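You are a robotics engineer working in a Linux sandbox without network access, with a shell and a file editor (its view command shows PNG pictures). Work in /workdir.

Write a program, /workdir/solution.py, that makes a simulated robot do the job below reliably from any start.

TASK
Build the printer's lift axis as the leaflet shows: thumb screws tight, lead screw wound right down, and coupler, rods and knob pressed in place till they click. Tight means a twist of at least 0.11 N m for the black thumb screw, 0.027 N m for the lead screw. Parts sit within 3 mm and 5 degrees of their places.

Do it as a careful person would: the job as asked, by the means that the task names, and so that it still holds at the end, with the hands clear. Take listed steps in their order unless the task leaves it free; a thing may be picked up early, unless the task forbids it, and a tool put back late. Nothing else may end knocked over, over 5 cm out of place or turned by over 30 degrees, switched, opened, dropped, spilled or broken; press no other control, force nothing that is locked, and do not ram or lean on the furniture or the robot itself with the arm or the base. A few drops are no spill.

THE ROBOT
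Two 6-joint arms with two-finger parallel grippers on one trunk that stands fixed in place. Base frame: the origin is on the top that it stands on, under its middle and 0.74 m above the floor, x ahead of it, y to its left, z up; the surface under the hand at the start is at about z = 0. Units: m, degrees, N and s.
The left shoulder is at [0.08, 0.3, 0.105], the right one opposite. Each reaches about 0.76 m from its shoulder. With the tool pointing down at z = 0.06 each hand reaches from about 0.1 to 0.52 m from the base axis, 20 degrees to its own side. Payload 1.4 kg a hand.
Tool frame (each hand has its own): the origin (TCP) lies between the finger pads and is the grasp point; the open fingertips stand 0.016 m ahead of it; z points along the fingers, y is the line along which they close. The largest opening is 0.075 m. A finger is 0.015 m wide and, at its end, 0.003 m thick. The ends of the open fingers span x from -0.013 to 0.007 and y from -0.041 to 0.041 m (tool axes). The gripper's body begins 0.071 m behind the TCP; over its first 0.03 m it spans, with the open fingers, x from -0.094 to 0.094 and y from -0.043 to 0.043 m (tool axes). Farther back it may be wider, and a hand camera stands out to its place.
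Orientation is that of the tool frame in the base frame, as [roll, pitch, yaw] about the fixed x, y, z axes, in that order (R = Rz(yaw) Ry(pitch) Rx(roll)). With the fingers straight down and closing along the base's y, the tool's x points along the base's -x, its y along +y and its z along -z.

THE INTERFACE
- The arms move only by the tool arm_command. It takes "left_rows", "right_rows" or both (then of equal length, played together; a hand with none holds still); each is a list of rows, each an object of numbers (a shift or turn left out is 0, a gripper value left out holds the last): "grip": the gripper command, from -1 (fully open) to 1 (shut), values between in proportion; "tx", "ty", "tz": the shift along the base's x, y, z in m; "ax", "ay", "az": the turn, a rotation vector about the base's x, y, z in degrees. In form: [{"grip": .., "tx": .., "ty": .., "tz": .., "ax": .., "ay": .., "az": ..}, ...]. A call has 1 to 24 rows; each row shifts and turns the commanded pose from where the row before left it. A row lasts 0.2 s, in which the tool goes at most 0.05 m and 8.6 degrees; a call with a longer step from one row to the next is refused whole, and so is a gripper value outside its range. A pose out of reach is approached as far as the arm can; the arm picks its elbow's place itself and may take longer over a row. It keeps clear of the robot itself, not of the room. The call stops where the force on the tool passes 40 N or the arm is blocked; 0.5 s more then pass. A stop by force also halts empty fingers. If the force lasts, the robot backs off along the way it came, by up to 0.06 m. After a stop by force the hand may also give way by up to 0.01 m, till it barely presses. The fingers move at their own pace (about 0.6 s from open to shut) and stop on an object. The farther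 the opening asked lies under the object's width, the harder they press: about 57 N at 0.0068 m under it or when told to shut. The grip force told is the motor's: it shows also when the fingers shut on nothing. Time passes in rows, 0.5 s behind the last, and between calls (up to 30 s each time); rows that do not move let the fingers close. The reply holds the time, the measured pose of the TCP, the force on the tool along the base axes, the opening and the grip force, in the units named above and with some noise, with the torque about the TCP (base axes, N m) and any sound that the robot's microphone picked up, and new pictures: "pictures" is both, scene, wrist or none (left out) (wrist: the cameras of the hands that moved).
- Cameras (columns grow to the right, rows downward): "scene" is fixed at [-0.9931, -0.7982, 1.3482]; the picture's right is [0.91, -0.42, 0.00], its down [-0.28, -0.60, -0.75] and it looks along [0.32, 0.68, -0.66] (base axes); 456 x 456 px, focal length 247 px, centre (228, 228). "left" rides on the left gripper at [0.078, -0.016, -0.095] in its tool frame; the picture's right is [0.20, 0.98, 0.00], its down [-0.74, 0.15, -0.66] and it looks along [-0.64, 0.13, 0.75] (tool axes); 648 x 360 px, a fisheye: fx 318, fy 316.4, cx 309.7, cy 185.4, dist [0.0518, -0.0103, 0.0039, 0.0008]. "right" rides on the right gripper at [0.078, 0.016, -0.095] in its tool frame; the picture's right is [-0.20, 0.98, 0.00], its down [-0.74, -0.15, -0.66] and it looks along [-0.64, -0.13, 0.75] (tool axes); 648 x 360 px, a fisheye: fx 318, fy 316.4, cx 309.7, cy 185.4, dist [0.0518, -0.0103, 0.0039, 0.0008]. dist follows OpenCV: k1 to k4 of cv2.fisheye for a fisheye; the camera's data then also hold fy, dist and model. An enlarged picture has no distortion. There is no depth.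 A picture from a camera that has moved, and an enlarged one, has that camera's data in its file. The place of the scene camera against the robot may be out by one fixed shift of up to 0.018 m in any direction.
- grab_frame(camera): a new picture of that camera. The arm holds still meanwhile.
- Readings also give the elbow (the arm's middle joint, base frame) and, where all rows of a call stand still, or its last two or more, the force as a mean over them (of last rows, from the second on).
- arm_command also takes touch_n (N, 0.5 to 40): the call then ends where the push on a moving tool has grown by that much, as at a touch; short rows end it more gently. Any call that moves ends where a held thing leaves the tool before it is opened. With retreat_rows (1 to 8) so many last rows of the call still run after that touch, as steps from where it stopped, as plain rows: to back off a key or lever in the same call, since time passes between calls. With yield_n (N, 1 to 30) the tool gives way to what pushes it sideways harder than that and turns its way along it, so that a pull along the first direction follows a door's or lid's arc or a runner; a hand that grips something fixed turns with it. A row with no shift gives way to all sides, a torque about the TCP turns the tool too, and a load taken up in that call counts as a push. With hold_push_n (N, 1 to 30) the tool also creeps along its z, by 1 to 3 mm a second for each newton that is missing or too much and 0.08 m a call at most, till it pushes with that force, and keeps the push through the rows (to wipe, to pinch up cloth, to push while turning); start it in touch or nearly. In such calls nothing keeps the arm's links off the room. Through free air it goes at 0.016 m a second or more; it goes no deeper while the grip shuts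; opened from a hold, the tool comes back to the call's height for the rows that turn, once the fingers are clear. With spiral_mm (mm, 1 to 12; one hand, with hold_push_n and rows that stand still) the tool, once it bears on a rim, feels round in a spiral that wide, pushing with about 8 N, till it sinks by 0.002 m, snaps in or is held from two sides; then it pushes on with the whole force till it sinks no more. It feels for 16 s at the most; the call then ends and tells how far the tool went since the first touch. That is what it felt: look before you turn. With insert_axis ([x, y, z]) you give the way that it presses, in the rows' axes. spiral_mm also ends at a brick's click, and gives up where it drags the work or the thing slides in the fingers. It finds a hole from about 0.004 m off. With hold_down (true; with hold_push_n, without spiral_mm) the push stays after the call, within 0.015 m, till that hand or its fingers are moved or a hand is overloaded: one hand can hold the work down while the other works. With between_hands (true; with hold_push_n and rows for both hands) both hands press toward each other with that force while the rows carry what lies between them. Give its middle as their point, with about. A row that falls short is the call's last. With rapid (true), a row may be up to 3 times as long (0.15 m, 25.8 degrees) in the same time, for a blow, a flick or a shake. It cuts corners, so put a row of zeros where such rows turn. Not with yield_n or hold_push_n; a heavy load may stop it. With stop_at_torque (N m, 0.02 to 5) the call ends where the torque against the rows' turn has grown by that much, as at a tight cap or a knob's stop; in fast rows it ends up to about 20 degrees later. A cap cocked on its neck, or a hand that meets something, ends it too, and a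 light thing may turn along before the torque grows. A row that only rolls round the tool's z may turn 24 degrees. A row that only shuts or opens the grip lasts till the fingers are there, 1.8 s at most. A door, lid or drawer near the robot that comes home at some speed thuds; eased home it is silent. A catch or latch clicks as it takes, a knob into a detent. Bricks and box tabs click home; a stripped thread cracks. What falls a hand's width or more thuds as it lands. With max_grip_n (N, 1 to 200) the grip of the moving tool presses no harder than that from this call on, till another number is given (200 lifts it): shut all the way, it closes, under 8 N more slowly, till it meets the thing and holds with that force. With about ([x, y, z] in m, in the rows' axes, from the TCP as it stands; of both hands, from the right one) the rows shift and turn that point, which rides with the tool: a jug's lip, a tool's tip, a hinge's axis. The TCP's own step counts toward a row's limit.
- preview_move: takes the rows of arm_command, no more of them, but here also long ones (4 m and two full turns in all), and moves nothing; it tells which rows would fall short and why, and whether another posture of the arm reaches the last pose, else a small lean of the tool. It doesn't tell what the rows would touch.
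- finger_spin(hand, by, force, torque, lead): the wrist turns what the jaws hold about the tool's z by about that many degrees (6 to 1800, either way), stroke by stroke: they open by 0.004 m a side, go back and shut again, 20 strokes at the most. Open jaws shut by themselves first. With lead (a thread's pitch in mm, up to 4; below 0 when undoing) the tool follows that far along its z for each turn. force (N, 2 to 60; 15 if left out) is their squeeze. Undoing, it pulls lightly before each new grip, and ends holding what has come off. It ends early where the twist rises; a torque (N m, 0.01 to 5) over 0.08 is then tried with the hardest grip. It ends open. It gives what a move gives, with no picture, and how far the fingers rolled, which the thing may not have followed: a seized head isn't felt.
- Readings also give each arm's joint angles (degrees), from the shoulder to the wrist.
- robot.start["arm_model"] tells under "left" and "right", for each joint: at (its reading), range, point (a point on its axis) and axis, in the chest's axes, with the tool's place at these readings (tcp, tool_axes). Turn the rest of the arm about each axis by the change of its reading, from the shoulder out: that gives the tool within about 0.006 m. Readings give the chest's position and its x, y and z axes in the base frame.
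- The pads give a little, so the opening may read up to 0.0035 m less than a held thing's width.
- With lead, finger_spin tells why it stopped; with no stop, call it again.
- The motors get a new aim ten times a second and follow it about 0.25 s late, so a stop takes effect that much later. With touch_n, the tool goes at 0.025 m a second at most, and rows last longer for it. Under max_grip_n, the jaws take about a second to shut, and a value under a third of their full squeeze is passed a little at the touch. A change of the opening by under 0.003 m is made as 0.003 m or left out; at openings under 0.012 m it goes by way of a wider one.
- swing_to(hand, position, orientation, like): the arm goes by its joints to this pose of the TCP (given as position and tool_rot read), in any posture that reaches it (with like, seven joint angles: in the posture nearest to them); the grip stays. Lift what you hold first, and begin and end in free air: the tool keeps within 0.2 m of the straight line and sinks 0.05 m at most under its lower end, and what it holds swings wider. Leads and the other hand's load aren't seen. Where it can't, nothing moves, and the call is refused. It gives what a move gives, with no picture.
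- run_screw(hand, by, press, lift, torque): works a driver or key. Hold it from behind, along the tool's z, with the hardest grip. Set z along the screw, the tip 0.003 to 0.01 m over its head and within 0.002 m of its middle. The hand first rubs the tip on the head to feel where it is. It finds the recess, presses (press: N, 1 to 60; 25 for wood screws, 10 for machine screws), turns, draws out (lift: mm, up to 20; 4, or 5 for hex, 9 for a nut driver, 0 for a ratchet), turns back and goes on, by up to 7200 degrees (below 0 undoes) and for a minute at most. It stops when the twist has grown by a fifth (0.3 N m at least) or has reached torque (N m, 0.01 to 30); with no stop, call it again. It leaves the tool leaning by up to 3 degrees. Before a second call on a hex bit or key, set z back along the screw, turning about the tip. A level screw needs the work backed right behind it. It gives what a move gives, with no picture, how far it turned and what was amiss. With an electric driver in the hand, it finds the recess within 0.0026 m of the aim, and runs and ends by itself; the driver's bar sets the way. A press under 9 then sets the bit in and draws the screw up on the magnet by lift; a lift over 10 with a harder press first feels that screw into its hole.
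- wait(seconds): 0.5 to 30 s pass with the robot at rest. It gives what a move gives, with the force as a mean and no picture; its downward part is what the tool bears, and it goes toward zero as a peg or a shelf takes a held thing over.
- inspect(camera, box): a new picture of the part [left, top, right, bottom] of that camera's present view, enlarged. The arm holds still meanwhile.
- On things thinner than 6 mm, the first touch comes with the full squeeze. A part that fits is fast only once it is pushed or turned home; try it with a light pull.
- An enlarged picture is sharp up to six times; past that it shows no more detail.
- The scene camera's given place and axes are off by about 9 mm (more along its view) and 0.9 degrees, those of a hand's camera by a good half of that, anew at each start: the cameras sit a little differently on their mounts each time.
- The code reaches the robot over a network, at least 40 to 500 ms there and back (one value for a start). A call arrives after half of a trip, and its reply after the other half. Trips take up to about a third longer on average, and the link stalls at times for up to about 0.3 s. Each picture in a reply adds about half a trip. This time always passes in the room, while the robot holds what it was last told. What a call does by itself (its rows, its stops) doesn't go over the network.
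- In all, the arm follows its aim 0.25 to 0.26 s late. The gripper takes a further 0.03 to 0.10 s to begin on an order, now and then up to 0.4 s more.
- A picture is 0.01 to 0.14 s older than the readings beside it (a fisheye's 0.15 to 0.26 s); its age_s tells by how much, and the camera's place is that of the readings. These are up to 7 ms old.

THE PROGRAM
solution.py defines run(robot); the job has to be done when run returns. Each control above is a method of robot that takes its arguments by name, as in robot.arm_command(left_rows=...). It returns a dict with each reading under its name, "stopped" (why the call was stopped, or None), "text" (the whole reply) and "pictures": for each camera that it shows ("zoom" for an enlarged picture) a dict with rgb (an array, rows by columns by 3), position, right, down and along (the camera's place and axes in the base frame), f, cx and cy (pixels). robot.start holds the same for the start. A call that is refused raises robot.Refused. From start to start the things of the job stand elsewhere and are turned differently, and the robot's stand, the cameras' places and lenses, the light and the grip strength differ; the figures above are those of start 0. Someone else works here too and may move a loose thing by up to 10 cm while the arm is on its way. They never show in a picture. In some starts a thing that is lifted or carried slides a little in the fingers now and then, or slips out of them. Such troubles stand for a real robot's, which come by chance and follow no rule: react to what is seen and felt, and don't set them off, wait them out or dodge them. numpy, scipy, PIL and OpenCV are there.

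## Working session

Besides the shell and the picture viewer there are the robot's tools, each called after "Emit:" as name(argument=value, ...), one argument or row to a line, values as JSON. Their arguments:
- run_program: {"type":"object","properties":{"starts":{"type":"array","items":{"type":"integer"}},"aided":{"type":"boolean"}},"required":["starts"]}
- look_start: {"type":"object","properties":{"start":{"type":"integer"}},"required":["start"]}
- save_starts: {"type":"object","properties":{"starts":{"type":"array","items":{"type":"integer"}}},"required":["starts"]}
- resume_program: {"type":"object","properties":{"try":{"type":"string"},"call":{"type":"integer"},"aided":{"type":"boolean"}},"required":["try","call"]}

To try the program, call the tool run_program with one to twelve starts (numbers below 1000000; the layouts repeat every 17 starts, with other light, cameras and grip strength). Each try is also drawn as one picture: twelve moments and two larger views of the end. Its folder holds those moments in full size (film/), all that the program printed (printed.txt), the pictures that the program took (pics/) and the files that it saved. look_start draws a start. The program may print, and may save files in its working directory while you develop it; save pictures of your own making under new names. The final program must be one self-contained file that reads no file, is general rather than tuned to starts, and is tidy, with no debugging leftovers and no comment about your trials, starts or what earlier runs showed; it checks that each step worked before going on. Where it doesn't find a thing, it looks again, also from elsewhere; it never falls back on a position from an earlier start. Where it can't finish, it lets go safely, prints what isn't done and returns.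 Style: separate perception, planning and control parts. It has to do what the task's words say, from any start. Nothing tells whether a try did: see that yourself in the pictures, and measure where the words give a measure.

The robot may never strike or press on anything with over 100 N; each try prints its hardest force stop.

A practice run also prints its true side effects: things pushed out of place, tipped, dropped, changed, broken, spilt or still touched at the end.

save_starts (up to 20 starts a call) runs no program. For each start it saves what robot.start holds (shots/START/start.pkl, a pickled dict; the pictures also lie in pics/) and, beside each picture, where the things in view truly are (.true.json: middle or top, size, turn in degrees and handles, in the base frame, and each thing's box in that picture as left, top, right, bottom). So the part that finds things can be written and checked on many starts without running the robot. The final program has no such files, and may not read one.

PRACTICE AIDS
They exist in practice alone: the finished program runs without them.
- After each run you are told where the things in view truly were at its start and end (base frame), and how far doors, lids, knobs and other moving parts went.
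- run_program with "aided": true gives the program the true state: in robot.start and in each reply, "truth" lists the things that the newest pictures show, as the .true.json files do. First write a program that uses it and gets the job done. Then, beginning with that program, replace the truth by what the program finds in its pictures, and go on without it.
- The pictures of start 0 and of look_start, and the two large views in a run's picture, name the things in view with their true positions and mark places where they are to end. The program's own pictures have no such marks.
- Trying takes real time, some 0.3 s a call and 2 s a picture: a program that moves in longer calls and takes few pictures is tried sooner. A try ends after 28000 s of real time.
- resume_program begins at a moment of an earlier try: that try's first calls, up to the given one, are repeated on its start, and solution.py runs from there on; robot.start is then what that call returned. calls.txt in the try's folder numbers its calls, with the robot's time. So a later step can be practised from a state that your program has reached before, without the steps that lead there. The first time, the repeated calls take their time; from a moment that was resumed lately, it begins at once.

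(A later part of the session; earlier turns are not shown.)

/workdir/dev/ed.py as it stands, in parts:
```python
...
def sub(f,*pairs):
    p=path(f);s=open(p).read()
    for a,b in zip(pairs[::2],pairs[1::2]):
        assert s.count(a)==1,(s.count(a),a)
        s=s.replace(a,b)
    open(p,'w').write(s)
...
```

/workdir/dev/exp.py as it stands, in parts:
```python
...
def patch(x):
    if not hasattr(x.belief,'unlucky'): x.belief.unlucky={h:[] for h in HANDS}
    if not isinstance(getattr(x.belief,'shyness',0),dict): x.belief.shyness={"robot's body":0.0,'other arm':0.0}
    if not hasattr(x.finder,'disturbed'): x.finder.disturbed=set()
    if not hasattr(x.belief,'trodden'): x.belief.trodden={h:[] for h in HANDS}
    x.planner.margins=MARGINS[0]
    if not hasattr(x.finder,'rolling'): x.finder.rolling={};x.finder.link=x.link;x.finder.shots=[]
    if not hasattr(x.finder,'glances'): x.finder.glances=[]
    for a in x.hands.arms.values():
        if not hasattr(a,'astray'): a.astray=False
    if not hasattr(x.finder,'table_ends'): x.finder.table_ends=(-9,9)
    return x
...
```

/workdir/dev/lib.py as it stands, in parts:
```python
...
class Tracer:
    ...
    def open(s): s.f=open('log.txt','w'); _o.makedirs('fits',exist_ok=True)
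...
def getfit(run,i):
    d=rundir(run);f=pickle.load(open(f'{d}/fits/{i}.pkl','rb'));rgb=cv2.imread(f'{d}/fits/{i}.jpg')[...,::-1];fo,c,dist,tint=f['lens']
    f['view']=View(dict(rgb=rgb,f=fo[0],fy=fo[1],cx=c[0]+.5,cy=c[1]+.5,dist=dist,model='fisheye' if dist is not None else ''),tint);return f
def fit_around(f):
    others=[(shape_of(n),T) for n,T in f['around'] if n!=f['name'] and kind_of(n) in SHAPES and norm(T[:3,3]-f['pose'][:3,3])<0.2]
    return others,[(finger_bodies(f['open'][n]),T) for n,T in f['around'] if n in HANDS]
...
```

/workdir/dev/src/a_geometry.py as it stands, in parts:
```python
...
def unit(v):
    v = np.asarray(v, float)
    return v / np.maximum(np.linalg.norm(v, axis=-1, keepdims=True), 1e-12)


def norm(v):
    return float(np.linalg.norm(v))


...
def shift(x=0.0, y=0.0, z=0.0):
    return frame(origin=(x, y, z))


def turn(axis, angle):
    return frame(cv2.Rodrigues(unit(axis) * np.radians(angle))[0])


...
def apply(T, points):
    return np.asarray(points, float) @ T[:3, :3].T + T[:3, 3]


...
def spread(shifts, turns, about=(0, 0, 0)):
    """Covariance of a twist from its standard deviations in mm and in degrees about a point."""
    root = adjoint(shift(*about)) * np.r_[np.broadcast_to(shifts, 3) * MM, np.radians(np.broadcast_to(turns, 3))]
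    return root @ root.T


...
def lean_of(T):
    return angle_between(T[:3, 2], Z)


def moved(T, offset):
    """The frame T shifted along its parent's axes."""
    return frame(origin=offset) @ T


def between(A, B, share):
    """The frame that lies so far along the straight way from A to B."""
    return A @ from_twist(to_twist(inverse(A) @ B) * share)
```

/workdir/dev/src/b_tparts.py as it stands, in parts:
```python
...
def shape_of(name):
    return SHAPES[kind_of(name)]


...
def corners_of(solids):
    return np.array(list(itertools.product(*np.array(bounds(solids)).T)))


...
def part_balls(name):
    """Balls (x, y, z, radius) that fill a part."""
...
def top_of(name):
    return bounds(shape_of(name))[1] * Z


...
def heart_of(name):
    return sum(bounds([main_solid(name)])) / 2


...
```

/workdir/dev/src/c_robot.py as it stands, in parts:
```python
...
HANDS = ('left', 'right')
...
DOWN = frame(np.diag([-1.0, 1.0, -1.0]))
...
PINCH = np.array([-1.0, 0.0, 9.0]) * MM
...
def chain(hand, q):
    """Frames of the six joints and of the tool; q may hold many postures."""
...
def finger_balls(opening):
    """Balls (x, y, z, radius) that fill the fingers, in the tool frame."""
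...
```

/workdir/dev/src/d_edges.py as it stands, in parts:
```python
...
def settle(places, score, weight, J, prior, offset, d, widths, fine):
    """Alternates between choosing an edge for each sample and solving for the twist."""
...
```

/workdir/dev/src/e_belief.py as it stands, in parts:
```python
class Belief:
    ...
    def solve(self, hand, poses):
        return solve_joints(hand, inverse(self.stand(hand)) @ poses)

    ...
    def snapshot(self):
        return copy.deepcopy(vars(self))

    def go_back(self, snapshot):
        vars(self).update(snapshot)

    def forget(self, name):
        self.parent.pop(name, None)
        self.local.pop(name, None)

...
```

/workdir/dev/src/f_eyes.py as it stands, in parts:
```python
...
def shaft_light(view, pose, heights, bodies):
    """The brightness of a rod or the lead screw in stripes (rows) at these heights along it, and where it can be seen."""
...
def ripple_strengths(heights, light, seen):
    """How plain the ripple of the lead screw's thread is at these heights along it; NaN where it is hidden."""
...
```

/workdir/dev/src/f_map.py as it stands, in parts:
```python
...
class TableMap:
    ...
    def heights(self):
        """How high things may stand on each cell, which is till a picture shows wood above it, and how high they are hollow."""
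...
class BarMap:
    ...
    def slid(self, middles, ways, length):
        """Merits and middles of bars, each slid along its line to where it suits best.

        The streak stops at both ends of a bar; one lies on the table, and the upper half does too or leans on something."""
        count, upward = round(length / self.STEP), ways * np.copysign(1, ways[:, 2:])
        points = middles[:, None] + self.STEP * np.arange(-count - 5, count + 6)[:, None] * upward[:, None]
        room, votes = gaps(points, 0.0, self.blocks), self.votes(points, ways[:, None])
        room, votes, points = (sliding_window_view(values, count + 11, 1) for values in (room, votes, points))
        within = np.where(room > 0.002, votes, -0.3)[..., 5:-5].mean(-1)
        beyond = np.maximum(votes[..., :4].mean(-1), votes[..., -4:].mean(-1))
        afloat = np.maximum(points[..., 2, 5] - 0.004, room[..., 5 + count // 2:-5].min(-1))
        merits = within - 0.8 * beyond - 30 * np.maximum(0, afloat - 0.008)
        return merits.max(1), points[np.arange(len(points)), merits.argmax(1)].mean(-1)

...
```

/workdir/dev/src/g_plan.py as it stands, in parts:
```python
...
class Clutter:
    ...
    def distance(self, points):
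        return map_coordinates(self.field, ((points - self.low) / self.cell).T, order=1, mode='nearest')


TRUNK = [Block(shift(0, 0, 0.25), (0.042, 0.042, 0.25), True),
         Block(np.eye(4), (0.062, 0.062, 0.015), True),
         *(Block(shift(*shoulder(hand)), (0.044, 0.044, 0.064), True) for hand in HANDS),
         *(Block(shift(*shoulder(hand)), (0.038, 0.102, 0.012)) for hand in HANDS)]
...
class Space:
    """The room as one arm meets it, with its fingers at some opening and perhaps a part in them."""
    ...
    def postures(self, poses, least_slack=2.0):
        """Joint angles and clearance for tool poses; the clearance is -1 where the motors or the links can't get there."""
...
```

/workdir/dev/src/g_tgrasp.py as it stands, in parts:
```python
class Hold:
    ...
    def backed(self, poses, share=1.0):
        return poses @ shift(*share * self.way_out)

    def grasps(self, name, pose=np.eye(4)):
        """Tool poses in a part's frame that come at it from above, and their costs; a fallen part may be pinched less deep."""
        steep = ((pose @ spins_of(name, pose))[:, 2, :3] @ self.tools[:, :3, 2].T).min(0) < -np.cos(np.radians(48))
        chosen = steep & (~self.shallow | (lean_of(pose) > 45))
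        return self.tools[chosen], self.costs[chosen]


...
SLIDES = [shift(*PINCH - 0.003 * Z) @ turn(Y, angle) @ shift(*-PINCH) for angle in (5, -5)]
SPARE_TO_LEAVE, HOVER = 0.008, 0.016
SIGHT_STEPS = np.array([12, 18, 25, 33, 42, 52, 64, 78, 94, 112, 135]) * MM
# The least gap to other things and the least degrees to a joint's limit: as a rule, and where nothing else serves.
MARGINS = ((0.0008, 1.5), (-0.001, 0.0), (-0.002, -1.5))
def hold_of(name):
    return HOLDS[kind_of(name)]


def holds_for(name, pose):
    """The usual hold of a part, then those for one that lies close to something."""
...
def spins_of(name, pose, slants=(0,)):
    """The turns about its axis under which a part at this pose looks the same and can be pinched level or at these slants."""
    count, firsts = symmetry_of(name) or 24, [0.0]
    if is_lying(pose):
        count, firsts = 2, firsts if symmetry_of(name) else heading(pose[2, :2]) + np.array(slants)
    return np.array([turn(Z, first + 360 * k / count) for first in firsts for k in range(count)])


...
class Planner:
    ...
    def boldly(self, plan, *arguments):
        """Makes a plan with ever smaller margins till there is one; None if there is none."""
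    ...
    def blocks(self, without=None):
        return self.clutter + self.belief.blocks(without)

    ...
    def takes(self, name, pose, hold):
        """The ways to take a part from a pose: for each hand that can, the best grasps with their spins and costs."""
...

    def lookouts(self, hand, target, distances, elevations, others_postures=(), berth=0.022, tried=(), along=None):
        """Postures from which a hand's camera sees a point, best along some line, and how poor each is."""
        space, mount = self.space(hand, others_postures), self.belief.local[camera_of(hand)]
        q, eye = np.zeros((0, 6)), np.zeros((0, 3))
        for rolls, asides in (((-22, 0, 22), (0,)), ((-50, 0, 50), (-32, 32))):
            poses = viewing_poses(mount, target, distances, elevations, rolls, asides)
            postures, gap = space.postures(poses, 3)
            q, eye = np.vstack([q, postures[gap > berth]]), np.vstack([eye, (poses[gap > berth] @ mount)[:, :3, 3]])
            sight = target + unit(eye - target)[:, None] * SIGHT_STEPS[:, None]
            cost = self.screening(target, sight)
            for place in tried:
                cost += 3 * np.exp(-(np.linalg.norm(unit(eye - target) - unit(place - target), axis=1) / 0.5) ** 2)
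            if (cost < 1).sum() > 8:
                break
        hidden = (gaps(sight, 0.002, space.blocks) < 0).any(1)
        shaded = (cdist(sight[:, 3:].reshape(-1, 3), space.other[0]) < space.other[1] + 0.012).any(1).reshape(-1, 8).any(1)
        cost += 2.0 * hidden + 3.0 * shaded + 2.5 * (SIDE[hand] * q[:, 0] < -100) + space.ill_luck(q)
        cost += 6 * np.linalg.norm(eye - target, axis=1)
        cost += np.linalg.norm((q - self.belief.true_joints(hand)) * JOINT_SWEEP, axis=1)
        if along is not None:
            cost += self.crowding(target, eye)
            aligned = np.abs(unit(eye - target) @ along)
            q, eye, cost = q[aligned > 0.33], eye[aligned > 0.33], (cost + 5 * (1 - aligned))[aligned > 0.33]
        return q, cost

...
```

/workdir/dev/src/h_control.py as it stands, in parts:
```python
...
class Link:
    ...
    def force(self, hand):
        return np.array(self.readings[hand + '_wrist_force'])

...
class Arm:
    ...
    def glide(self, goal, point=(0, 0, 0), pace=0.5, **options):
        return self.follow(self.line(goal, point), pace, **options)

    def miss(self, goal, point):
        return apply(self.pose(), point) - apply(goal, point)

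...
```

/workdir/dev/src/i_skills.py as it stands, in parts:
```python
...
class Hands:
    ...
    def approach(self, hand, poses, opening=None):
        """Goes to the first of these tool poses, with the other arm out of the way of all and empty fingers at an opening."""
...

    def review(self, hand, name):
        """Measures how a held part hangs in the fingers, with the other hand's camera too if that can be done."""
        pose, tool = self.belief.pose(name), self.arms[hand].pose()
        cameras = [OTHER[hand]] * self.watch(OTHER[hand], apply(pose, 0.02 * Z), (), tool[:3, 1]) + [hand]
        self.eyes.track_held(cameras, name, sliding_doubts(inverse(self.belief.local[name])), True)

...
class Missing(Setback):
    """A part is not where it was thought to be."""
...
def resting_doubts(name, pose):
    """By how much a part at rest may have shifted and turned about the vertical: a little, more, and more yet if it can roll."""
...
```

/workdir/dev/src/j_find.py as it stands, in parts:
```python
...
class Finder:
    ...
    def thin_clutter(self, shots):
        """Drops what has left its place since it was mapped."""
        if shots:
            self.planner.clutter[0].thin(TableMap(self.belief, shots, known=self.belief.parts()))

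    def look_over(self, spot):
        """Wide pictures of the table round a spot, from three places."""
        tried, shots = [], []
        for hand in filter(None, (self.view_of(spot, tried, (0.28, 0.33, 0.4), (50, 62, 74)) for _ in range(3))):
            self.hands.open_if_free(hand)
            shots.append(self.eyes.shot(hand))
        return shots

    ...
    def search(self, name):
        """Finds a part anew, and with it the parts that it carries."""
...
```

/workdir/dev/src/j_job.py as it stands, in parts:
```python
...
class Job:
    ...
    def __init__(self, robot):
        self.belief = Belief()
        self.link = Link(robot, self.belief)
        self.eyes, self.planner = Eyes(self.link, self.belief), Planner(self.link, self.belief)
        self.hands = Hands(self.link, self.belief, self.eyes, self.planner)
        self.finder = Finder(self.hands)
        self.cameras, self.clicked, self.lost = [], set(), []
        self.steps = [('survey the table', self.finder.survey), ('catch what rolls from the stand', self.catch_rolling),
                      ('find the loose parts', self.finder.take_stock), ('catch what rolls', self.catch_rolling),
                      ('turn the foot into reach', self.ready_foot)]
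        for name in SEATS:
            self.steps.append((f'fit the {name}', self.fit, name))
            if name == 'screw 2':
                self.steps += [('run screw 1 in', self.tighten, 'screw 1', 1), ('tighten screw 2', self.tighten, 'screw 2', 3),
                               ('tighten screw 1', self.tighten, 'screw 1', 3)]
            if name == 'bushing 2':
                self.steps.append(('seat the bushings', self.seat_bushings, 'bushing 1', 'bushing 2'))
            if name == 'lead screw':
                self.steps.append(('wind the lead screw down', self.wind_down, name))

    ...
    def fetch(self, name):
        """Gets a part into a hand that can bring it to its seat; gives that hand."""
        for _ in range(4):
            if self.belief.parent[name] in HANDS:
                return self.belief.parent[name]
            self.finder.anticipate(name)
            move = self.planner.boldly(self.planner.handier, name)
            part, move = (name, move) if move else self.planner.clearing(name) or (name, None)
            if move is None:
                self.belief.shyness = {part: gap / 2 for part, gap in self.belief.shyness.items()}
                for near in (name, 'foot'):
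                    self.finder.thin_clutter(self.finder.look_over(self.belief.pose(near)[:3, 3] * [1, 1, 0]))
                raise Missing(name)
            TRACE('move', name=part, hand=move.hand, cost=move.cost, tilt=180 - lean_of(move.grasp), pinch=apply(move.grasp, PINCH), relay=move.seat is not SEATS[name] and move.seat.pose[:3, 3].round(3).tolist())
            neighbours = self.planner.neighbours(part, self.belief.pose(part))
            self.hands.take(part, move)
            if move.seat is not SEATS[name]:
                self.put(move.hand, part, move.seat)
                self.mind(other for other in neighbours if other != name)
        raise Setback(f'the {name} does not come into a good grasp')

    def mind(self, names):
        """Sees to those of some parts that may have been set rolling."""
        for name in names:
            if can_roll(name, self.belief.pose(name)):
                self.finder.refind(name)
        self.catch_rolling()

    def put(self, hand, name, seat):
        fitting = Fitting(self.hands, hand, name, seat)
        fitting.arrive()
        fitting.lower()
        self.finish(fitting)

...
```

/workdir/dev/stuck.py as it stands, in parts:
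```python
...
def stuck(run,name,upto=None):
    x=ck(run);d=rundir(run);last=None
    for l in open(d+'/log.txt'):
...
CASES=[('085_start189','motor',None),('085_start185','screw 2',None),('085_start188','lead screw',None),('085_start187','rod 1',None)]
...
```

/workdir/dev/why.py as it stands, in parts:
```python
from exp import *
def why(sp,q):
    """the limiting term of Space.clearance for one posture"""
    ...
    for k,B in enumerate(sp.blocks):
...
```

View /tmp/a.png

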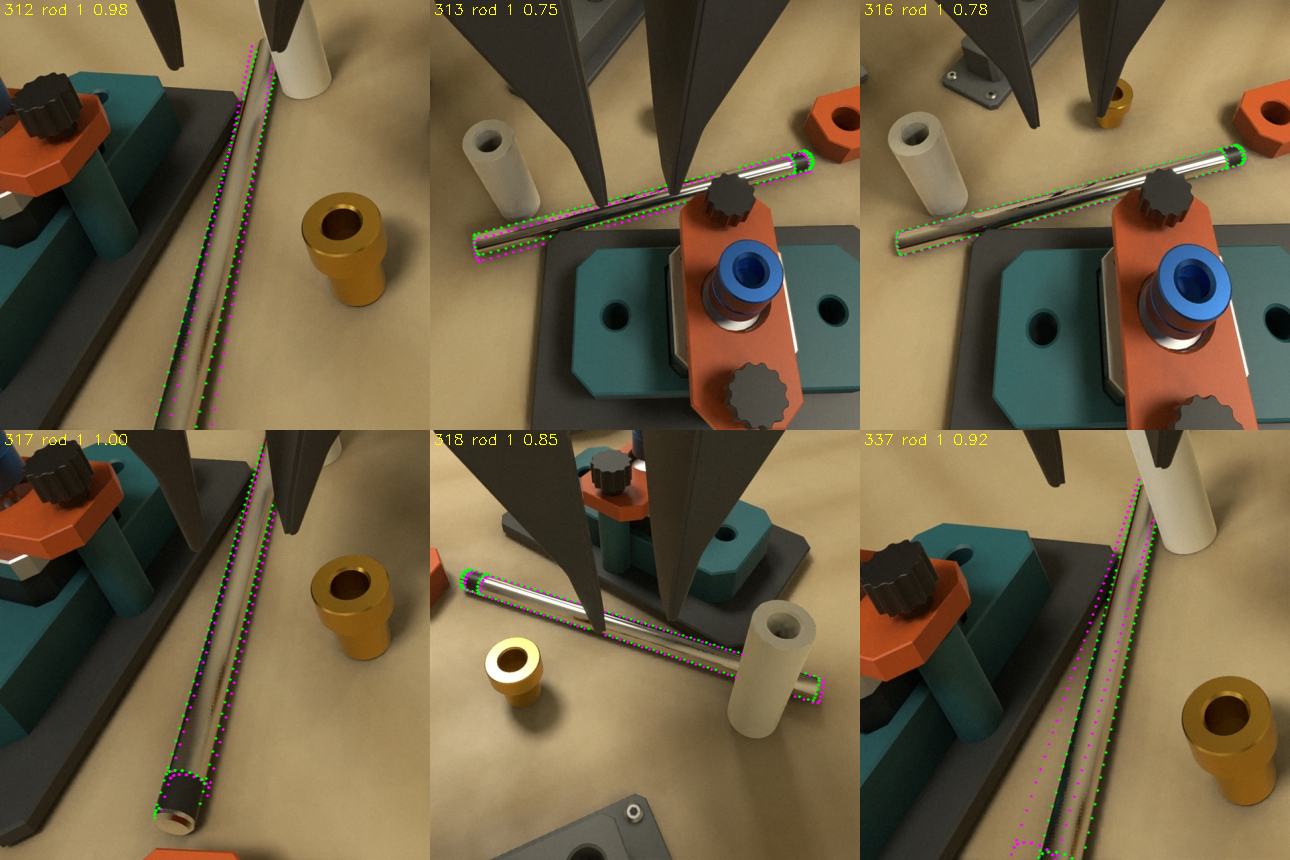

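```bash
cd /workdir/dev; sed -n '/def read_bore/,/def ends_as_thought/p' src/f_eyes.py; sed -n '/^class Eyes/,/def hunt/p' src/f_eyes.py | head -150
```

```text
    def read_bore(self, hand, name):
        """Looks into an end of the coupler: whether its wide bore is at the upper end of its frame; None if unclear."""
        end = end_face(name, self.belief.relative(camera_of(hand), name)[0])
        view = end and self.framed(hand, name)
        if not view:
            return None
        narrow, wide = ring_strengths(view, end[0], np.array([3.5, 5.0]) * MM)
        TRACE('bore', narrow=narrow, wide=wide)
        if max(narrow, wide) < 0.17 or 0.45 < wide / narrow < 0.8:
            return None
        return bool((wide > 0.6 * narrow) == end[1])

    def read_shaft(self, hand, name, heights):
        """The light on a long part at heights along it and where it can be seen, or None."""
        view, (others, fingers) = self.framed(hand, name, np.outer(heights[::50], Z)), self.surroundings(hand, name)
        return view and shaft_light(view, self.belief.relative(camera_of(hand), name)[0], heights, others + fingers)

    def read_thread(self, hand, name, heights):
        shaft = self.read_shaft(hand, name, heights)
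        return shaft and ripple_strengths(heights, *shaft)

    def band_is_high(self, hand, name):
        """Whether a rod's dark band lies at the upper end of its frame; None if unclear."""
        shaft = self.read_shaft(hand, name, np.arange(0, top_of(name)[2], 0.0002))
        if shaft is None:
            return None
        light = np.where(shaft[1].mean(0) > 0.7, np.percentile(shaft[0], 85, axis=0), np.nan)
        stretches = sliding_window_view(light, 20).max(1) - np.nanmedian(np.r_[light, 4.0])
        low, high = stretches[:60].min(), stretches[-60:].min()
        TRACE('band', low=low, high=high)
        if self.belief.parent[name] == 'foot' and high > -0.3:
            return False
        return bool(high == np.fmin(low, high)) if np.fmin(low, high) < -0.6 and not abs(low - high) < 0.4 else None

    def thread_rise(self, hand, name, least, most):
        """How much higher the lead screw's thread ends than the belief has it; None if that can't be seen."""
        rises = np.arange(least, most, 0.0001)
        strength = self.read_thread(hand, name, THREAD_END + rises)
        if strength is None or np.isfinite(strength).sum() < 200:
            return None
        level = 0.35 * np.nanpercentile(strength, 88)
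        end = int(np.cumsum(np.nan_to_num(np.clip(strength / level - 1, -1, 1))).argmax())
        below, above = strength[max(0, end - 60):end - 10], strength[end + 15:end + 65]
        TRACE('thread', rise=rises[end] * 1e3, level=level, below=below.sum() / 50, above=above.sum() / 50)
        return rises[end] if len(below) == len(above) == 50 and below.mean() > 3 * above.mean() else None

    def thread_is_low(self, hand, name):
        """Whether the lead screw's thread lies at the lower end of its frame; None if unclear."""
        strength = self.read_thread(hand, name, np.arange(0, top_of(name)[2], 0.0001))
        low, high = (np.nan, np.nan) if strength is None else (strength[50:350].mean(), strength[-350:-50].mean())
        return bool(low > high) if max(low, high) > 2.5 * min(low, high) else None

    def ends_as_thought(self, hand, name):
class Eyes:
    """Takes pictures with the hands' cameras and measures things in them."""

    def __init__(self, link, belief):
        self.link, self.belief = link, belief
        self.tint, self.lens = {}, {}
        for hand in HANDS:
            picture = link.robot.start['pictures'][hand]
            self.tint[hand] = table_tint(picture['rgb'])
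            self.lens[hand] = View(picture, self.tint[hand])
            mount = inverse(link.read_pose(hand)) @ picture_pose(picture)
            belief.put(camera_of(hand), hand, mount, spread(4, 0.45))
            belief.constrain('base', hand, link.read_pose(hand), np.linalg.inv(spread(9, 90)))

    def wide(self, hand):
        return View(self.link.picture(hand), self.tint[hand])

    def shot(self, hand):
        return Shot(hand, self.wide(hand), self.belief, self.link)

    def close(self, hand, points):
        """An enlarged picture that holds these points of the camera's frame, or None."""
        lens = self.lens[hand]
        pixels = lens.project(points)
        low, high = pixels.min(0) - 4, pixels.max(0) + 4
        grow = np.maximum(0, np.maximum(54, 0.7 * (high - low).max()) - (high - low)) / 2
        low, high = np.maximum(low - grow, 0), np.minimum(high + grow, [lens.width, lens.height])
        if (high - low).min() < 20 or (points[:, 2] < 0.02).all():
            return None
        return View(self.link.picture(hand, [int(v) for v in (*low, *high)]), self.tint[hand])

    def surroundings(self, hand, name):
        """The other parts near a part, and the fingers, in a camera's frame."""
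        to_camera = inverse(self.belief.pose(camera_of(hand)))
        centre = apply(to_camera @ self.belief.pose(name), middle_of(name))
        reach = norm(np.subtract(*bounds(shape_of(name)))) / 2
        others = []
        for other in self.belief.parts():
            if other != name:
                T = to_camera @ self.belief.pose(other)
                at = apply(T, middle_of(other))
                apart = norm(at - unit(centre) * np.clip(at @ unit(centre), 0, norm(centre) + 0.1))
                if apart < reach + norm(np.subtract(*bounds(shape_of(other)))) / 2:
                    others.append((shape_of(other), T))
        return others, [(finger_bodies(self.link.opening(h)), to_camera @ self.belief.pose(h)) for h in HANDS]

    def outliner(self, hand, name):
        solids, around = shape_of(name), self.surroundings(hand, name)
        spacing = np.clip(norm(np.subtract(*bounds(solids))) / 45, 0.001, 0.0035)
        return lambda T: visible_outline(solids, T, spacing, *around)

    def fit(self, hand, name, view, outline_at, least_support):
        guess, J, prior = self.belief.relative(camera_of(hand), name)
        prior = 1.004 * prior + spread(0.08, 0.06)
        fit = self.fitted(hand, name, view, outline_at, guess, prior)
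        twist = to_twist(inverse(guess) @ fit.pose)
        surprise = float(np.sqrt(twist @ np.linalg.solve(prior, twist)))
        if kind_of(name) == 'screw' and self.belief.parent[name] == 'base':
            least_support = max(least_support, 0.66)
        good = fit.support >= least_support and surprise < 7 if fit.samples >= LEAST_SAMPLES else None
        TRACE('fit', hand=hand, name=name, view=view, outline_at=outline_at, guess=guess, prior=prior, fit=fit, surprise=surprise, good=good)
        if good:
            cap = np.linalg.solve(np.eye(6) + fit.information @ (0.004 * prior), fit.information)
            self.belief.absorb(J, prior, twist, cap)
        return good

    def framed(self, hand, name, points=None):
        """An enlarged picture of the place where a part, or these points of it, should be."""
        T, _, covariance = self.belief.relative(camera_of(hand), name)
        margin = min(0.04, 0.004 + 2 * np.sqrt(np.trace(covariance[:3, :3]) / 2))
        points = corners_of(shape_of(name)) if points is None else points
        return self.close(hand, (apply(T, points)[:, None] + margin * np.vstack([np.eye(3), -np.eye(3)])).reshape(-1, 3))

    def measure(self, hand, name, view=None, least_support=0.45):
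        """Looks at a part where it should be; tells whether it is there, or None if that place is hidden."""
        outline_at, T = self.outliner(hand, name), self.belief.relative(camera_of(hand), name)[0]
        outline = outline_at(T)
        in_view = edge_motion(view or self.lens[hand], outline, T)[3]
        if in_view.sum() < LEAST_SAMPLES:
            return None
        view = view or self.framed(hand, name, outline.points[in_view])
        return view and self.fit(hand, name, view, outline_at, least_support)

    def track(self, hands, name, doubts):
        """Measures a part that may have moved by one of these growing amounts."""
        self.belief.loosen(name, doubts[0])
        results = [self.measure(hand, name) for hand in hands]
        if True in results or False not in results:
            return True in results or None
        return any(self.hunt(hands, name, doubt) for doubt in doubts[1:])

    def guesses(self, hands, name, doubt):
        """Pictures of all the room that a doubt leaves a part, and changes of its pose that suit one of them, best first."""
        before = self.belief.snapshot()
        self.belief.loosen(name, doubt)
        views = [(hand, self.framed(hand, name), self.outliner(hand, name)) for hand in hands]
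        views = [view for view in views if view[1]]
        self.belief.go_back(before)
        sizes, axes = np.linalg.eigh(doubt)
        draws = np.random.default_rng(0).standard_normal((30, 6)) * np.linspace(0, 1.3, 30)[:, None] ** 0.5
        trials = []
        for draw, (hand, view, outline_at) in zip(draws, itertools.cycle(views)):
            pose = self.belief.relative(camera_of(hand), name)[0]
            fit = self.trial(hand, name, view, outline_at, from_twist(axes @ (np.sqrt(np.abs(sizes)) * draw)), doubt / 4)
            trials.append((fit.merit(), inverse(pose) @ fit.pose, hand))
        return views, sorted(trials, key=lambda trial: -trial[0])

    def remeasure(self, name, change, doubt, views, first, least_support):
        """Changes a part's pose in the belief and measures it from there in each view, that of one hand first."""
        self.belief.reframe(name, change)
        self.belief.loosen(name, doubt)
        ordered = sorted(views, key=lambda view: view[0] != first)
        return [self.measure(hand, name, view, least_support) for hand, view, _ in ordered]

    def hunt(self, hands, name, doubt):
```

```bash
cd /workdir/dev; cat > t.py <<'EOF'
from stuck import *
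from collections import Counter
for run,name,_ in CASES[:2]:
    x,T=stuck(run,name);P=x.planner;b=x.belief
    t=time.time();print(run,name,'move',P.boldly(P.transfer,name),round(time.time()-t,1))
    for hold in holds_for(name,T):
        g,c=hold.grasps(name,T)
        if not len(g): continue
        spins=spins_of(name,T,hold.slants);poses=(T@spins@g[:,None]).reshape(-1,4,4)
        for hand in HANDS:
            sp=Space(b,hand,P.blocks(name),hold.width+hold.spare);q,gap=sp.postures(poses,0)
            q2,gap2=sp.postures(hold.backed(poses),0)
            gg=np.minimum(gap,gap2)
            if (gg>-1).any():
                i=np.argsort(-gg)[:2];print(' ',round(hold.width*1e3),round(hold.spare*1e3),hand,(gg>-1).sum(),[(round(180-lean_of(poses[k])),why(sp,q[k]),round(gap2[k]*1e3,1)) for k in i[:1]])
    for gone in (['rod 1'],['rod 1','rod 2'],['rod 1','rod 2','lead screw']):
        s=b.snapshot()
        for n in gone: b.forget(n)
        m=P.boldly(P.transfer,name);print('  without',gone,m and round(m.cost,1));b.go_back(s)
EOF
python3 t.py 2>&1 | sed 's/np.float64//g'
```

```text
085_start189 motor move None 1.1
Traceback (most recent call last):
  File "/workdir/dev/t.py", line 15, in <module>
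    i=np.argsort(-gg)[:2];print(' ',round(hold.width*1e3),round(hold.spare*1e3),hand,(gg>-1).sum(),[(round(180-lean_of(poses[k])),why(sp,q[k]),round(gap2[k]*1e3,1)) for k in i[:1]])
                                                                                                                                  ^^^
NameError: name 'why' is not defined
```

```bash
cd /workdir/dev; sed -i 's/^from stuck import \*/from stuck import *\nfrom why import why/' t.py; python3 t.py 2>&1 | sed 's/np.float64//g'
```

```text
085_start189 motor move None 1.0
  42 13 right 24 [(29, [((-11.5), 'finger63-clutter'), ((-3.3), 'hand24-B[415, -186, 173]')], (-6.7))]
  42 6 right 24 [(29, [((-11.5), 'finger63-clutter'), ((-2.9), 'hand24-B[415, -186, 173]')], (-5.9))]
  60 9 left 16 [(46, [((-8.1), 'finger37-clutter'), ((9.5), 'finger63-B[415, -186, 84]')], (8.3))]
  60 9 right 51 [(45, [((-10.1), 'hand30-B[396, 19, 30]'), ((-9.7), 'finger37-clutter')], (-9.3))]
  without ['rod 1'] None
  without ['rod 1', 'rod 2'] None
  without ['rod 1', 'rod 2', 'lead screw'] None
085_start185 screw 2 move None 3.2
  17 13 right 12 [(46, [((-22.9), 'hand23-B[412, -226, 72]'), ((-10.3), 'hand20-B[415, -185, 84]')], (-12.3))]
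  17 6 right 68 [(47, [((-10.2), 'finger64-clutter'), ((-7.8), 'hand22-B[412, -226, 72]')], (-9.7))]
  32 9 left 12 [(46, [((-31.4), 'hand24-B[415, -143, 84]'), ((-20.8), 'hand24-B[414, -142, 168]')], (-24.4))]
  32 9 right 44 [(20, [((-15.4), 'hand8-clutter'), ((-3.1), 'hand21-B[415, -185, 84]')], (-15.0))]
  5 11 left 147 [(58, [((-11.1), 'hand16-B[415, -143, 84]'), ((-11.1), 'hand3-B[415, -185, 84]')], (-4.5))]
  5 11 right 1275 [(51, [((-2.9), 'hand20-B[412, -226, 72]'), ((0.4), 'table')], (9.3))]
  without ['rod 1'] None
  without ['rod 1', 'rod 2'] 9.4
  without ['rod 1', 'rod 2', 'lead screw'] 11.3
```

```bash
cd /workdir/dev; grep -n "^PINCH\|^FINGER_\|^DOWN\|^FULL_OPENING" -A1 src/*.py | cut -c1-170; grep -n -A16 "^def part_balls" src/*.py | cut -d- -f3- ; grep -n -A14 "^def ripple_strengths\|^def shaft_light" src/*.py | cut -d- -f3-; grep -h "thread rise" ../runs/08[015]*/log.txt | sed 's/.*level=\([0-9.]*\).*/\1/' | sort -n | awk '{a[NR]=$1} END{print NR,a[1],a[int(NR/10)+1],a[int(NR/2)],a[NR]}'; grep -h " band low" ../runs/08*/log.txt | cut -d' ' -f4- | head -40 | tr '\n' ';'; cat ed.py
```

```text
src/c_robot.py:16:DOWN = frame(np.diag([-1.0, 1.0, -1.0]))
src/c_robot.py:17:FULL_OPENING = 0.0748
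src/c_robot.py:18:PINCH = np.array([-1.0, 0.0, 9.0]) * MM
src/c_robot.py-19-STIFFNESS = np.radians([80.0, 80, 80, 10, 10, 10])
--
src/c_robot.py:134:FINGER_SECTIONS = np.array([[16.6, -7.0, 2.9], [-9.3, -31.0, 7.5], [-47.7, -70.0, 23.6], [-58.0, -92.0, 23.6]])
src/c_robot.py:135:FINGER_FACE = 5.0
src/c_robot.py-136-
--
src/f_eyes.py:16:FINGER_EDGES = [((4.9, 3.12, 15.1), (4.9, 7.54, -9.3), 1, 18), ((4.9, 7.54, -9.3), (4.9, 23.6, -47.7), 1, 26),
src/f_eyes.py-17-                ((4.9, 23.6, -47.7), (4.9, 23.4, -56.0), 1, 4), ((3.9, 0, 16.6), (-7.1, 0, 16.6), -1, 8),
src/b_tparts.py:83:def part_balls(name):
    """Balls (x, y, z, radius) that fill a part."""
    balls = []
    for solid in shape_of(name):
        low, high = bounds([solid])
        radius = float(np.clip((high - low).min() / 2, 0.004, 0.011))
        spans = [np.linspace(a + radius, b - radius, 1 + int((b - a) / radius / 2)) if b - a > 2.4 * radius
                 else [(a + b) / 2] for a, b in zip(low, high)]
        balls += [(*centre, radius) for centre in itertools.product(*spans)]
    return np.array(balls)


BARS = ('carriage', 'top block')
SYMMETRY = {'foot': 2, 'motor': 4, 'strap': 2, 'carriage': 2, 'top block': 2, 'stand': 2}


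def symmetry_of(name):
src/f_eyes.py:75:def shaft_light(view, pose, heights, bodies):
    """The brightness of a rod or the lead screw in stripes (rows) at these heights along it, and where it can be seen."""
    around = np.radians(heading(inverse(pose)[:3, 3]) + np.arange(-50, 51, 10))[:, None]
    points = apply(pose, np.stack(np.broadcast_arrays(3.8 * MM * np.cos(around), 3.8 * MM * np.sin(around), heights), -1))
    pixels = view.project(points)
    seen = trace(bodies, unit(points.reshape(-1, 3)))[0].reshape(points.shape[:2]) > np.linalg.norm(points, axis=-1) - 0.002
    return np.log(view.sample(pixels).mean(-1) + 10), seen & view.holds(pixels)


src/f_eyes.py:84:def ripple_strengths(heights, light, seen):
    """How plain the ripple of the lead screw's thread is at these heights along it; NaN where it is hidden."""
    window = (int(round(RIPPLE / (heights[1] - heights[0]))), 1)
    wave = light * np.exp(2j * np.pi * heights / RIPPLE)
    strength = np.hypot(*(cv2.blur(cv2.blur(part, window), window) for part in (wave.real.copy(), wave.imag.copy())))
    seen = cv2.erode(seen.astype(np.uint8), np.ones((3, 2 * window[0])))
    return np.where(seen.sum(0) > 2, (strength * seen).sum(0) / np.maximum(seen.sum(0), 1), np.nan)


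LEAST_SAMPLES = 18


class Eyes:
    """Takes pictures with the hands' cameras and measures things in them."""

62 0.0046 0.0134 0.027 0.0506
low=-1.1749134 high=nan;low=-0.068017006 high=nan;low=0.19732618 high=nan;low=0.20734215 high=-1.2999897;low=-1.0445385 high=nan;low=-0.0063118935 high=-0.90604925;low=nan high=nan;low=nan high=nan;low=nan high=0.015213013;low=0.20477962 high=-0.33214664;low=0.0809927 high=nan;low=0.20095634 high=-0.84754944;low=0.08671379 high=-1.0450516;low=-0.93021727 high=-0.02844429;low=-0.78223324 high=nan;low=-0.048192024 high=0.07405615;low=-0.2681384 high=nan;low=0.0021572113 high=0.20866346;low=-0.16212177 high=nan;low=-0.093225956 high=nan;low=-0.37526608 high=nan;low=nan high=-0.0015630722;low=nan high=0.006313801;low=0.086472034 high=nan;low=0.11335993 high=nan;low=0.21521378 high=nan;low=0.07318735 high=0.05095339;low=0.08044481 high=nan;low=-0.25189066 high=nan;low=-0.10741329 high=-0.016540527;low=0.0030226707 high=nan;low=-0.13977242 high=nan;low=nan high=0.011852264;low=nan high=-0.19926071;low=0.22918797 high=nan;low=0.06706238 high=-0.19782639;low=0.072657585 high=nan;low=0.24643373 high=nan;low=0.019083023 high=0.076438904;low=-0.18281174 high=nan;def path(f): return '/workdir/dev/'+(f if '/' in f or not f[1]=='_' else 'src/'+f)+('' if f.endswith('.py') else '.py')
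def sub(f,*pairs):
    p=path(f);s=open(p).read()
    for a,b in zip(pairs[::2],pairs[1::2]):
        assert s.count(a)==1,(s.count(a),a)
        s=s.replace(a,b)
    open(p,'w').write(s)
def cut(f,a,b,new):
    p=path(f);s=open(p).read()
    assert s.count(a)==1,(s.count(a),a)
    i=s.index(a);j=s.index(b,i+1) if b else len(s);open(p,'w').write(s[:i]+new+s[j:])
```

```bash
cd /workdir/dev; cat > t1.py <<'EOF'
from exp import *
import glob,re
def rip(run,i):
    f=getfit(run,i);h=np.arange(0,top_of('lead screw')[2],0.0001);o,fi=fit_around(f)
    s=ripple_strengths(h,*shaft_light(f['view'],f['pose'],h,o+fi));return round(float(s[50:350].mean()),4),round(float(s[-350:-50].mean()),4)
print('false',[rip('085_start188',i) for i in (376,377,378)])
for d in sorted(glob.glob('/workdir/runs/08[15]*')):
    L=open(d+'/log.txt').read().splitlines();k=[i for i,l in enumerate(L) if 'roll name=lead screw' in l]
    for i in k[:1]:
        m=re.search(r'fit#(\d+) \w+ lead screw',L[i+1])
        if m: print(d[-12:],rip(d.split('/')[-1],int(m.group(1))))
EOF
python3 t1.py 2>&1 | tail -12; grep -n "def setbacks" -A4 src/e_belief.py; grep -n "^def heart_of" -A4 src/*.py;  grep -n "^def can_roll" -A4 src/*.py; grep -n "^def reach_of" -A4 src/*.py
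```

```text
false [(0.0013, 0.0017), (0.0013, 0.0015), (0.0009, 0.0048)]
081_start180 (0.0485, 0.0063)
085_start186 (0.0016, 0.0014)
085_start188 (0.0013, 0.0017)
144:    def setbacks(self):
145-        """How often the present step has gone wrong."""
146-        return min(map(len, self.unlucky.values()))
147-
148-    def held_by(self, hand):
src/b_tparts.py:125:def heart_of(name):
src/b_tparts.py-126-    return sum(bounds([main_solid(name)])) / 2
src/b_tparts.py-127-
src/b_tparts.py-128-
src/b_tparts.py-129-def reach_of(name):
src/b_tparts.py:137:def can_roll(name, pose):
src/b_tparts.py-138-    return is_lying(pose) and not symmetry_of(name)
src/b_tparts.py-139-
src/b_tparts.py-140-
src/b_tparts.py-141-def is_upside_down(name, pose):
src/b_tparts.py:129:def reach_of(name):
src/b_tparts.py-130-    return float(np.linalg.norm(corners_of(shape_of(name)) - heart_of(name), axis=1).max())
src/b_tparts.py-131-
src/b_tparts.py-132-
src/b_tparts.py-133-def is_lying(pose):
```

```bash
cd /workdir/dev; cat > e1.py <<'EOF'
from ed import *
sub('f_eyes',"np.outer(heights[::50], Z)","np.outer(np.linspace(heights[0], heights[-1], 16), Z)",
"""        low, high = stretches[:60].min(), stretches[-60:].min()
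        TRACE('band', low=low, high=high)
        if self.belief.parent[name] == 'foot' and high > -0.3:
""","""        low, high = np.fmin.reduce(stretches[:60]), np.fmin.reduce(stretches[-60:])
        TRACE('band', low=low, high=high)
        if self.belief.parent[name] == 'foot' and stretches[-60:].min() > -0.3:
""",
"if max(low, high) > 2.5 * min(low, high) else None","if max(low, high) > max(2.5 * min(low, high), 0.008) else None")
sub('f_map',"""        The streak stops at both ends of a bar; one lies on the table, and the upper half does too or leans on something.\"\"\"""",
"""        The streak stops at both ends of a bar; one is on the table, and unless the bar stands upright,
        its upper half lies there too or leans on something.\"\"\"""",
"room[..., 5 + count // 2:-5].min(-1))","room[..., 5 + count // 2:-5].min(-1) * (upward[:, 2:] < 0.99))")
sub('g_tgrasp',"""    def lookouts(self,""","""    def shove(self, name):
        \"\"\"A hand and two poses between which its shut fingertips slide a hemmed-in part to where it can be taken; or None.\"\"\"
        pose, balls, blocks = self.belief.pose(name), part_balls(name), self.blocks(name) + TRUNK
        centres, options = apply(pose, balls[:, :3]), []
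        for angle, length in itertools.product(range(0, 360, 15), (0.035, 0.07)):
            way = length * turn(Z, angle)[:3, 0]
            path = centres + np.linspace(0, 1, 8)[:, None, None] * way
            room = (np.min([block.distance(path.reshape(-1, 3)) for block in blocks], 0).reshape(8, -1) - balls[:, 3]).min(1)
            if room.min() > min(room[0], 0.002) - 0.002 and room[-1] > room[0]:
                for cost, hand, start in filter(None, (self.pushing(hand, name, way) for hand in HANDS)):
                    options.append((cost - 100 * min(room[-1], 0.04), hand, start, way))
        options.sort(key=lambda option: option[0])
        handy = (option for option in options[:12] if self.takes(name, moved(pose, option[3]), hold_of(name)))
        return next(((hand, start, moved(start, way)) for _, hand, start, way in itertools.chain(handy, options)), None)

    def pushing(self, hand, name, way):
        \"\"\"The cost, the hand and the tool pose of the best start for sliding a part along a way; or None.\"\"\"
        pose, balls, fingers = self.belief.pose(name), part_balls(name), finger_balls(SHUT)
        heart, bottom = apply(pose, heart_of(name)), max(0.0, apply(pose, corners_of(shape_of(name)))[:, 2].min())
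        poses = shift(*heart[:2], bottom + np.clip(0.6 * (heart[2] - bottom), 0.005, 0.012)) @ PUSHERS
        offsets = apply(pose, balls[:, :3]) - (fingers[:, :3] @ poses[:, :3, :3].mT + poses[:, None, :3, 3])[:, :, None]
        along = offsets @ unit(way)
        overlap = (fingers[:, 3:] + balls[:, 3] + 0.008) ** 2 - (offsets ** 2).sum(-1) + along ** 2
        behind = np.where(overlap > 0, np.sqrt(np.abs(overlap)) - along, 0).max((1, 2))
        poses[:, :3, 3] -= behind[:, None] * unit(way)
        cost, ends = 30 * behind, [moved(poses, share * way) for share in (0, 0.5, 1)]
        space = Space(self.belief, hand, self.blocks(name), SHUT)
        for stop in (*ends, *(end @ shift(z=-0.045) for end in ends[::2])):
            alive = np.flatnonzero(np.isfinite(cost))
            gap = space.postures(stop[alive], self.margins[1])[1]
            cost[alive] += np.where(gap >= self.margins[0], 0.3 * np.exp(-np.maximum(gap, -0.01) / 0.003), np.inf)
        return (cost.min(), hand, poses[cost.argmin()]) if cost.min() < np.inf else None

    def lookouts(self,""",
"""SPARE_TO_LEAVE, HOVER = 0.008, 0.016
""","""SPARE_TO_LEAVE, HOVER, SHUT = 0.008, 0.016, 0.001
# Tool poses that have the fingertips at the origin.
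PUSHERS = np.array([turn(Z, yaw) @ turn(X, skew_) @ turn(Y, tilt) @ DOWN @ shift(z=-0.016)
                    for yaw in range(0, 360, 15) for skew_ in (0, 22, -22) for tilt in (0, 16, -16, 32, -32, 46, -46)])
""")
sub('i_skills',"""    def review(self, hand, name):""","""    def shove(self, name, hand, start, end):
        \"\"\"Slides a part over the table with shut fingertips, in short stages till it sticks.\"\"\"
        arm = self.arms[hand]
        self.approach(hand, [start @ shift(z=-0.045), start, end], SHUT)
        arm.glide(start, PINCH, pace=0.2)
        arm.settle(start, PINCH, 0.001, 4)
        for share in np.linspace(0, 1, 7)[1:]:
            arm.glide(between(start, end, share), PINCH, pace=0.08, rest=0)
            TRACE('shove', name=name, miss=(arm.miss(between(start, end, share), PINCH) * 1e3).round(1), F=self.link.force(hand))
            if norm(arm.miss(between(start, end, share), PINCH)) > 0.009:
                break
        went = (arm.pose() - start)[:3, 3] * [1, 1, 0]
        pose = moved(self.belief.pose(name), went - 0.007 * unit(went))
        self.belief.put(name, 'base', pose, resting_doubts(name, pose)[1])
        arm.glide(moved(arm.pose(), -0.004 * unit(went)), pace=0.2, rest=0)
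        arm.glide(arm.pose() @ shift(z=-0.045), pace=0.3)

    def review(self, hand, name):""")
sub('j_job',"""            if move is None:
                self.belief.shyness = {part: gap / 2 for part, gap in self.belief.shyness.items()}
                for near in (name, 'foot'):
                    self.finder.thin_clutter(self.finder.look_over(self.belief.pose(near)[:3, 3] * [1, 1, 0]))
                raise Missing(name)
""","""            if move is None:
                self.make_room(name)
                raise Missing(name)
""","""    def mind(self, names):""","""    def make_room(self, name):
        \"\"\"For a part that no hand can take: looks again at what is in the way, and after that slides the part out.\"\"\"
        self.belief.shyness = {part: gap / 2 for part, gap in self.belief.shyness.items()}
        shove = name in self.hemmed_in and self.belief.parent[name] == 'base' and self.planner.boldly(self.planner.shove, name)
        TRACE('room', name=name, shove=shove and (shove[0], shove[1][:3, 3].round(3), shove[2][:3, 3].round(3), round(180 - lean_of(shove[1]))))
        self.hemmed_in.add(name)
        if shove:
            return self.hands.shove(name, *shove)
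        for near in (name, 'foot'):
            self.finder.thin_clutter(self.finder.look_over(self.belief.pose(near)[:3, 3] * [1, 1, 0]))

    def mind(self, names):""",
"self.cameras, self.clicked, self.lost = [], set(), []","self.cameras, self.clicked, self.lost, self.hemmed_in = [], set(), [], set()")
sub('exp',"    x.planner.margins=MARGINS[0]\n","    x.planner.margins=MARGINS[0]\n    if not hasattr(x,'hemmed_in'): x.hemmed_in=set()\n")
EOF
python3 e1.py; cat > t.py <<'EOF'
from stuck import *
from why import why
for run,name,_ in CASES[:2]:
    x,T=stuck(run,name);P=x.planner;b=x.belief
    t=time.time();s=P.boldly(P.shove,name);print(run,name,round(time.time()-t,1),s and (s[0],s[1][:3,3],s[2][:3,3]-s[1][:3,3],round(180-lean_of(s[1])),s[1][:3,2]))
    if s:
        sp=Space(b,s[0],P.blocks(),SHUT);print([why(sp,b.solve(s[0],p)) for p in (s[1],s[1]@shift(z=-0.045))])
        b.put(name,'base',moved(T,s[2][:3,3]-s[1][:3,3]),spread(1,1));m=P.boldly(P.transfer,name);print('then',m and m.cost)
EOF
python3 t.py 2>&1 | sed 's/np.float64//g'
```

```text
085_start189 motor 3.6 ('right', array([ 0.4617, -0.0952,  0.0274]), array([-0.0091, -0.0338,  0.    ]), 16, array([ 0.1949, -0.1949, -0.9613]))
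[[((6.1), 'finger19-B[467, -128, 21]'), ((9.3), 'table')], [((20.2), 'finger5-B[467, -128, 21]'), ((23.7), 'finger5-B[455, -136, 21]')]]
then None
085_start185 screw 2 0.5 None
```

```bash
cd /workdir/dev; cat > t.py <<'EOF'
from stuck import *
from why import why
for run,name,_ in CASES[:2]:
    x,T=stuck(run,name);P=x.planner;b=x.belief;self=P
    pose, balls, blocks = b.pose(name), part_balls(name), P.blocks(name) + TRUNK;centres=apply(pose,balls[:,:3]);fingers=finger_balls(SHUT)
    print(name)
    for angle in range(0,360,15):
        way=0.05*turn(Z,angle)[:3,0];path = centres + np.linspace(0, 1, 8)[:, None, None] * way
        room = (np.min([block.distance(path.reshape(-1, 3)) for block in blocks], 0).reshape(8, -1) - balls[:, 3]).min(1)
        if not room.min() > min(room[0], 0.002) - 0.002: continue
        heart, bottom = apply(pose, heart_of(name)), 0
        poses = shift(*heart[:2], bottom + np.clip(0.6 * (heart[2] - bottom), 0.005, 0.012)) @ PUSHERS
        offsets = apply(pose, balls[:, :3]) - (fingers[:, :3] @ poses[:, :3, :3].mT + poses[:, None, :3, 3])[:, :, None]
        along = offsets @ unit(way)
        overlap = (fingers[:, 3:] + balls[:, 3] + 0.008) ** 2 - (offsets ** 2).sum(-1) + along ** 2
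        behind = np.where(overlap > 0, np.sqrt(np.abs(overlap)) - along, 0).max((1, 2))
        poses[:, :3, 3] -= behind[:, None] * unit(way);o=[]
        for hand in HANDS:
            sp=Space(b,hand,P.blocks(name),SHUT);R=[sp.postures(s,0) for s in (poses,moved(poses,way),poses@shift(z=-0.045),moved(poses,way)@shift(z=-0.045))];G=np.array([g for q,g in R]);i=G.min(0).argmax();k=G[:,i].argmin()
            o.append((hand,int((G.min(0)>-1).sum()),round(behind[i]*1e3),int(k),why(sp,R[k][0][i])[0] if G[k,i]>-1 else None))
        print(angle,(room[[0,3,7]]*1e3).round(),o)
EOF
python3 t.py 2>&1 | sed 's/np.float64//g'
```

```text
motor
75 [-7. -7. -7.] [('left', 31, 58, 0, ((-2.8), 'finger26-B[415, -270, 15]')), ('right', 193, 58, 0, ((-2.8), 'finger26-B[415, -270, 15]'))]
90 [-7. -6. -6.] [('left', 25, 83, 0, ((-11.0), 'hand4-B[415, -186, 84]')), ('right', 188, 88, 0, ((-10.3), 'hand23-B[415, -186, 84]'))]
105 [-7. -1.  7.] [('left', 15, 92, 0, ((-12.1), 'finger53-clutter')), ('right', 184, 56, 2, ((-7.3), 'hand17-B[415, -186, 84]'))]
120 [-7.  2. 19.] [('left', 13, 68, 0, ((-9.0), 'finger37-clutter')), ('right', 173, 68, 0, ((-9.0), 'finger37-clutter'))]
135 [-7.  5. 29.] [('left', 12, 83, 2, ((-14.2), 'hand17-B[415, -186, 84]')), ('right', 166, 58, 0, ((-11.8), 'finger44-clutter'))]
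150 [-7.  8. 22.] [('left', 14, 78, 0, ((-12.5), 'finger45-clutter')), ('right', 158, 65, 0, ((-12.5), 'finger45-clutter'))]
165 [-7.  3. 10.] [('left', 20, 61, 0, ((-16.5), 'hand0-clutter')), ('right', 157, 61, 0, ((-13.5), 'finger60-clutter'))]
180 [-7. -3. -3.] [('left', 25, 59, 0, ((-12.5), 'finger49-clutter')), ('right', 155, 63, 0, ((-12.5), 'finger44-clutter'))]
195 [-7. -5. -5.] [('left', 33, 56, 0, ((-12.5), 'finger51-clutter')), ('right', 151, 66, 0, ((-12.5), 'finger49-clutter'))]
270 [-7. -7. -7.] [('left', 64, 39, 0, ((9.6), 'table')), ('right', 164, 39, 0, ((10.5), 'table'))]
screw 2
90 [3. 3. 3.] [('left', 10, 41, 1, ((-24.0), 'arm13-clutter')), ('right', 153, 22, 1, ((-10.8), 'hand24-B[412, -226, 72]'))]
105 [3. 9. 2.] [('left', 6, 40, 2, ((-23.9), 'hand23-B[415, -143, 84]')), ('right', 147, 21, 1, ((-12.5), 'finger63-B[415, -227, 15]'))]
255 [3. 8. 3.] [('left', 14, 25, 0, ((-19.6), 'hand23-B[415, -143, 84]')), ('right', 139, 21, 2, ((-14.2), 'arm13-clutter'))]
```

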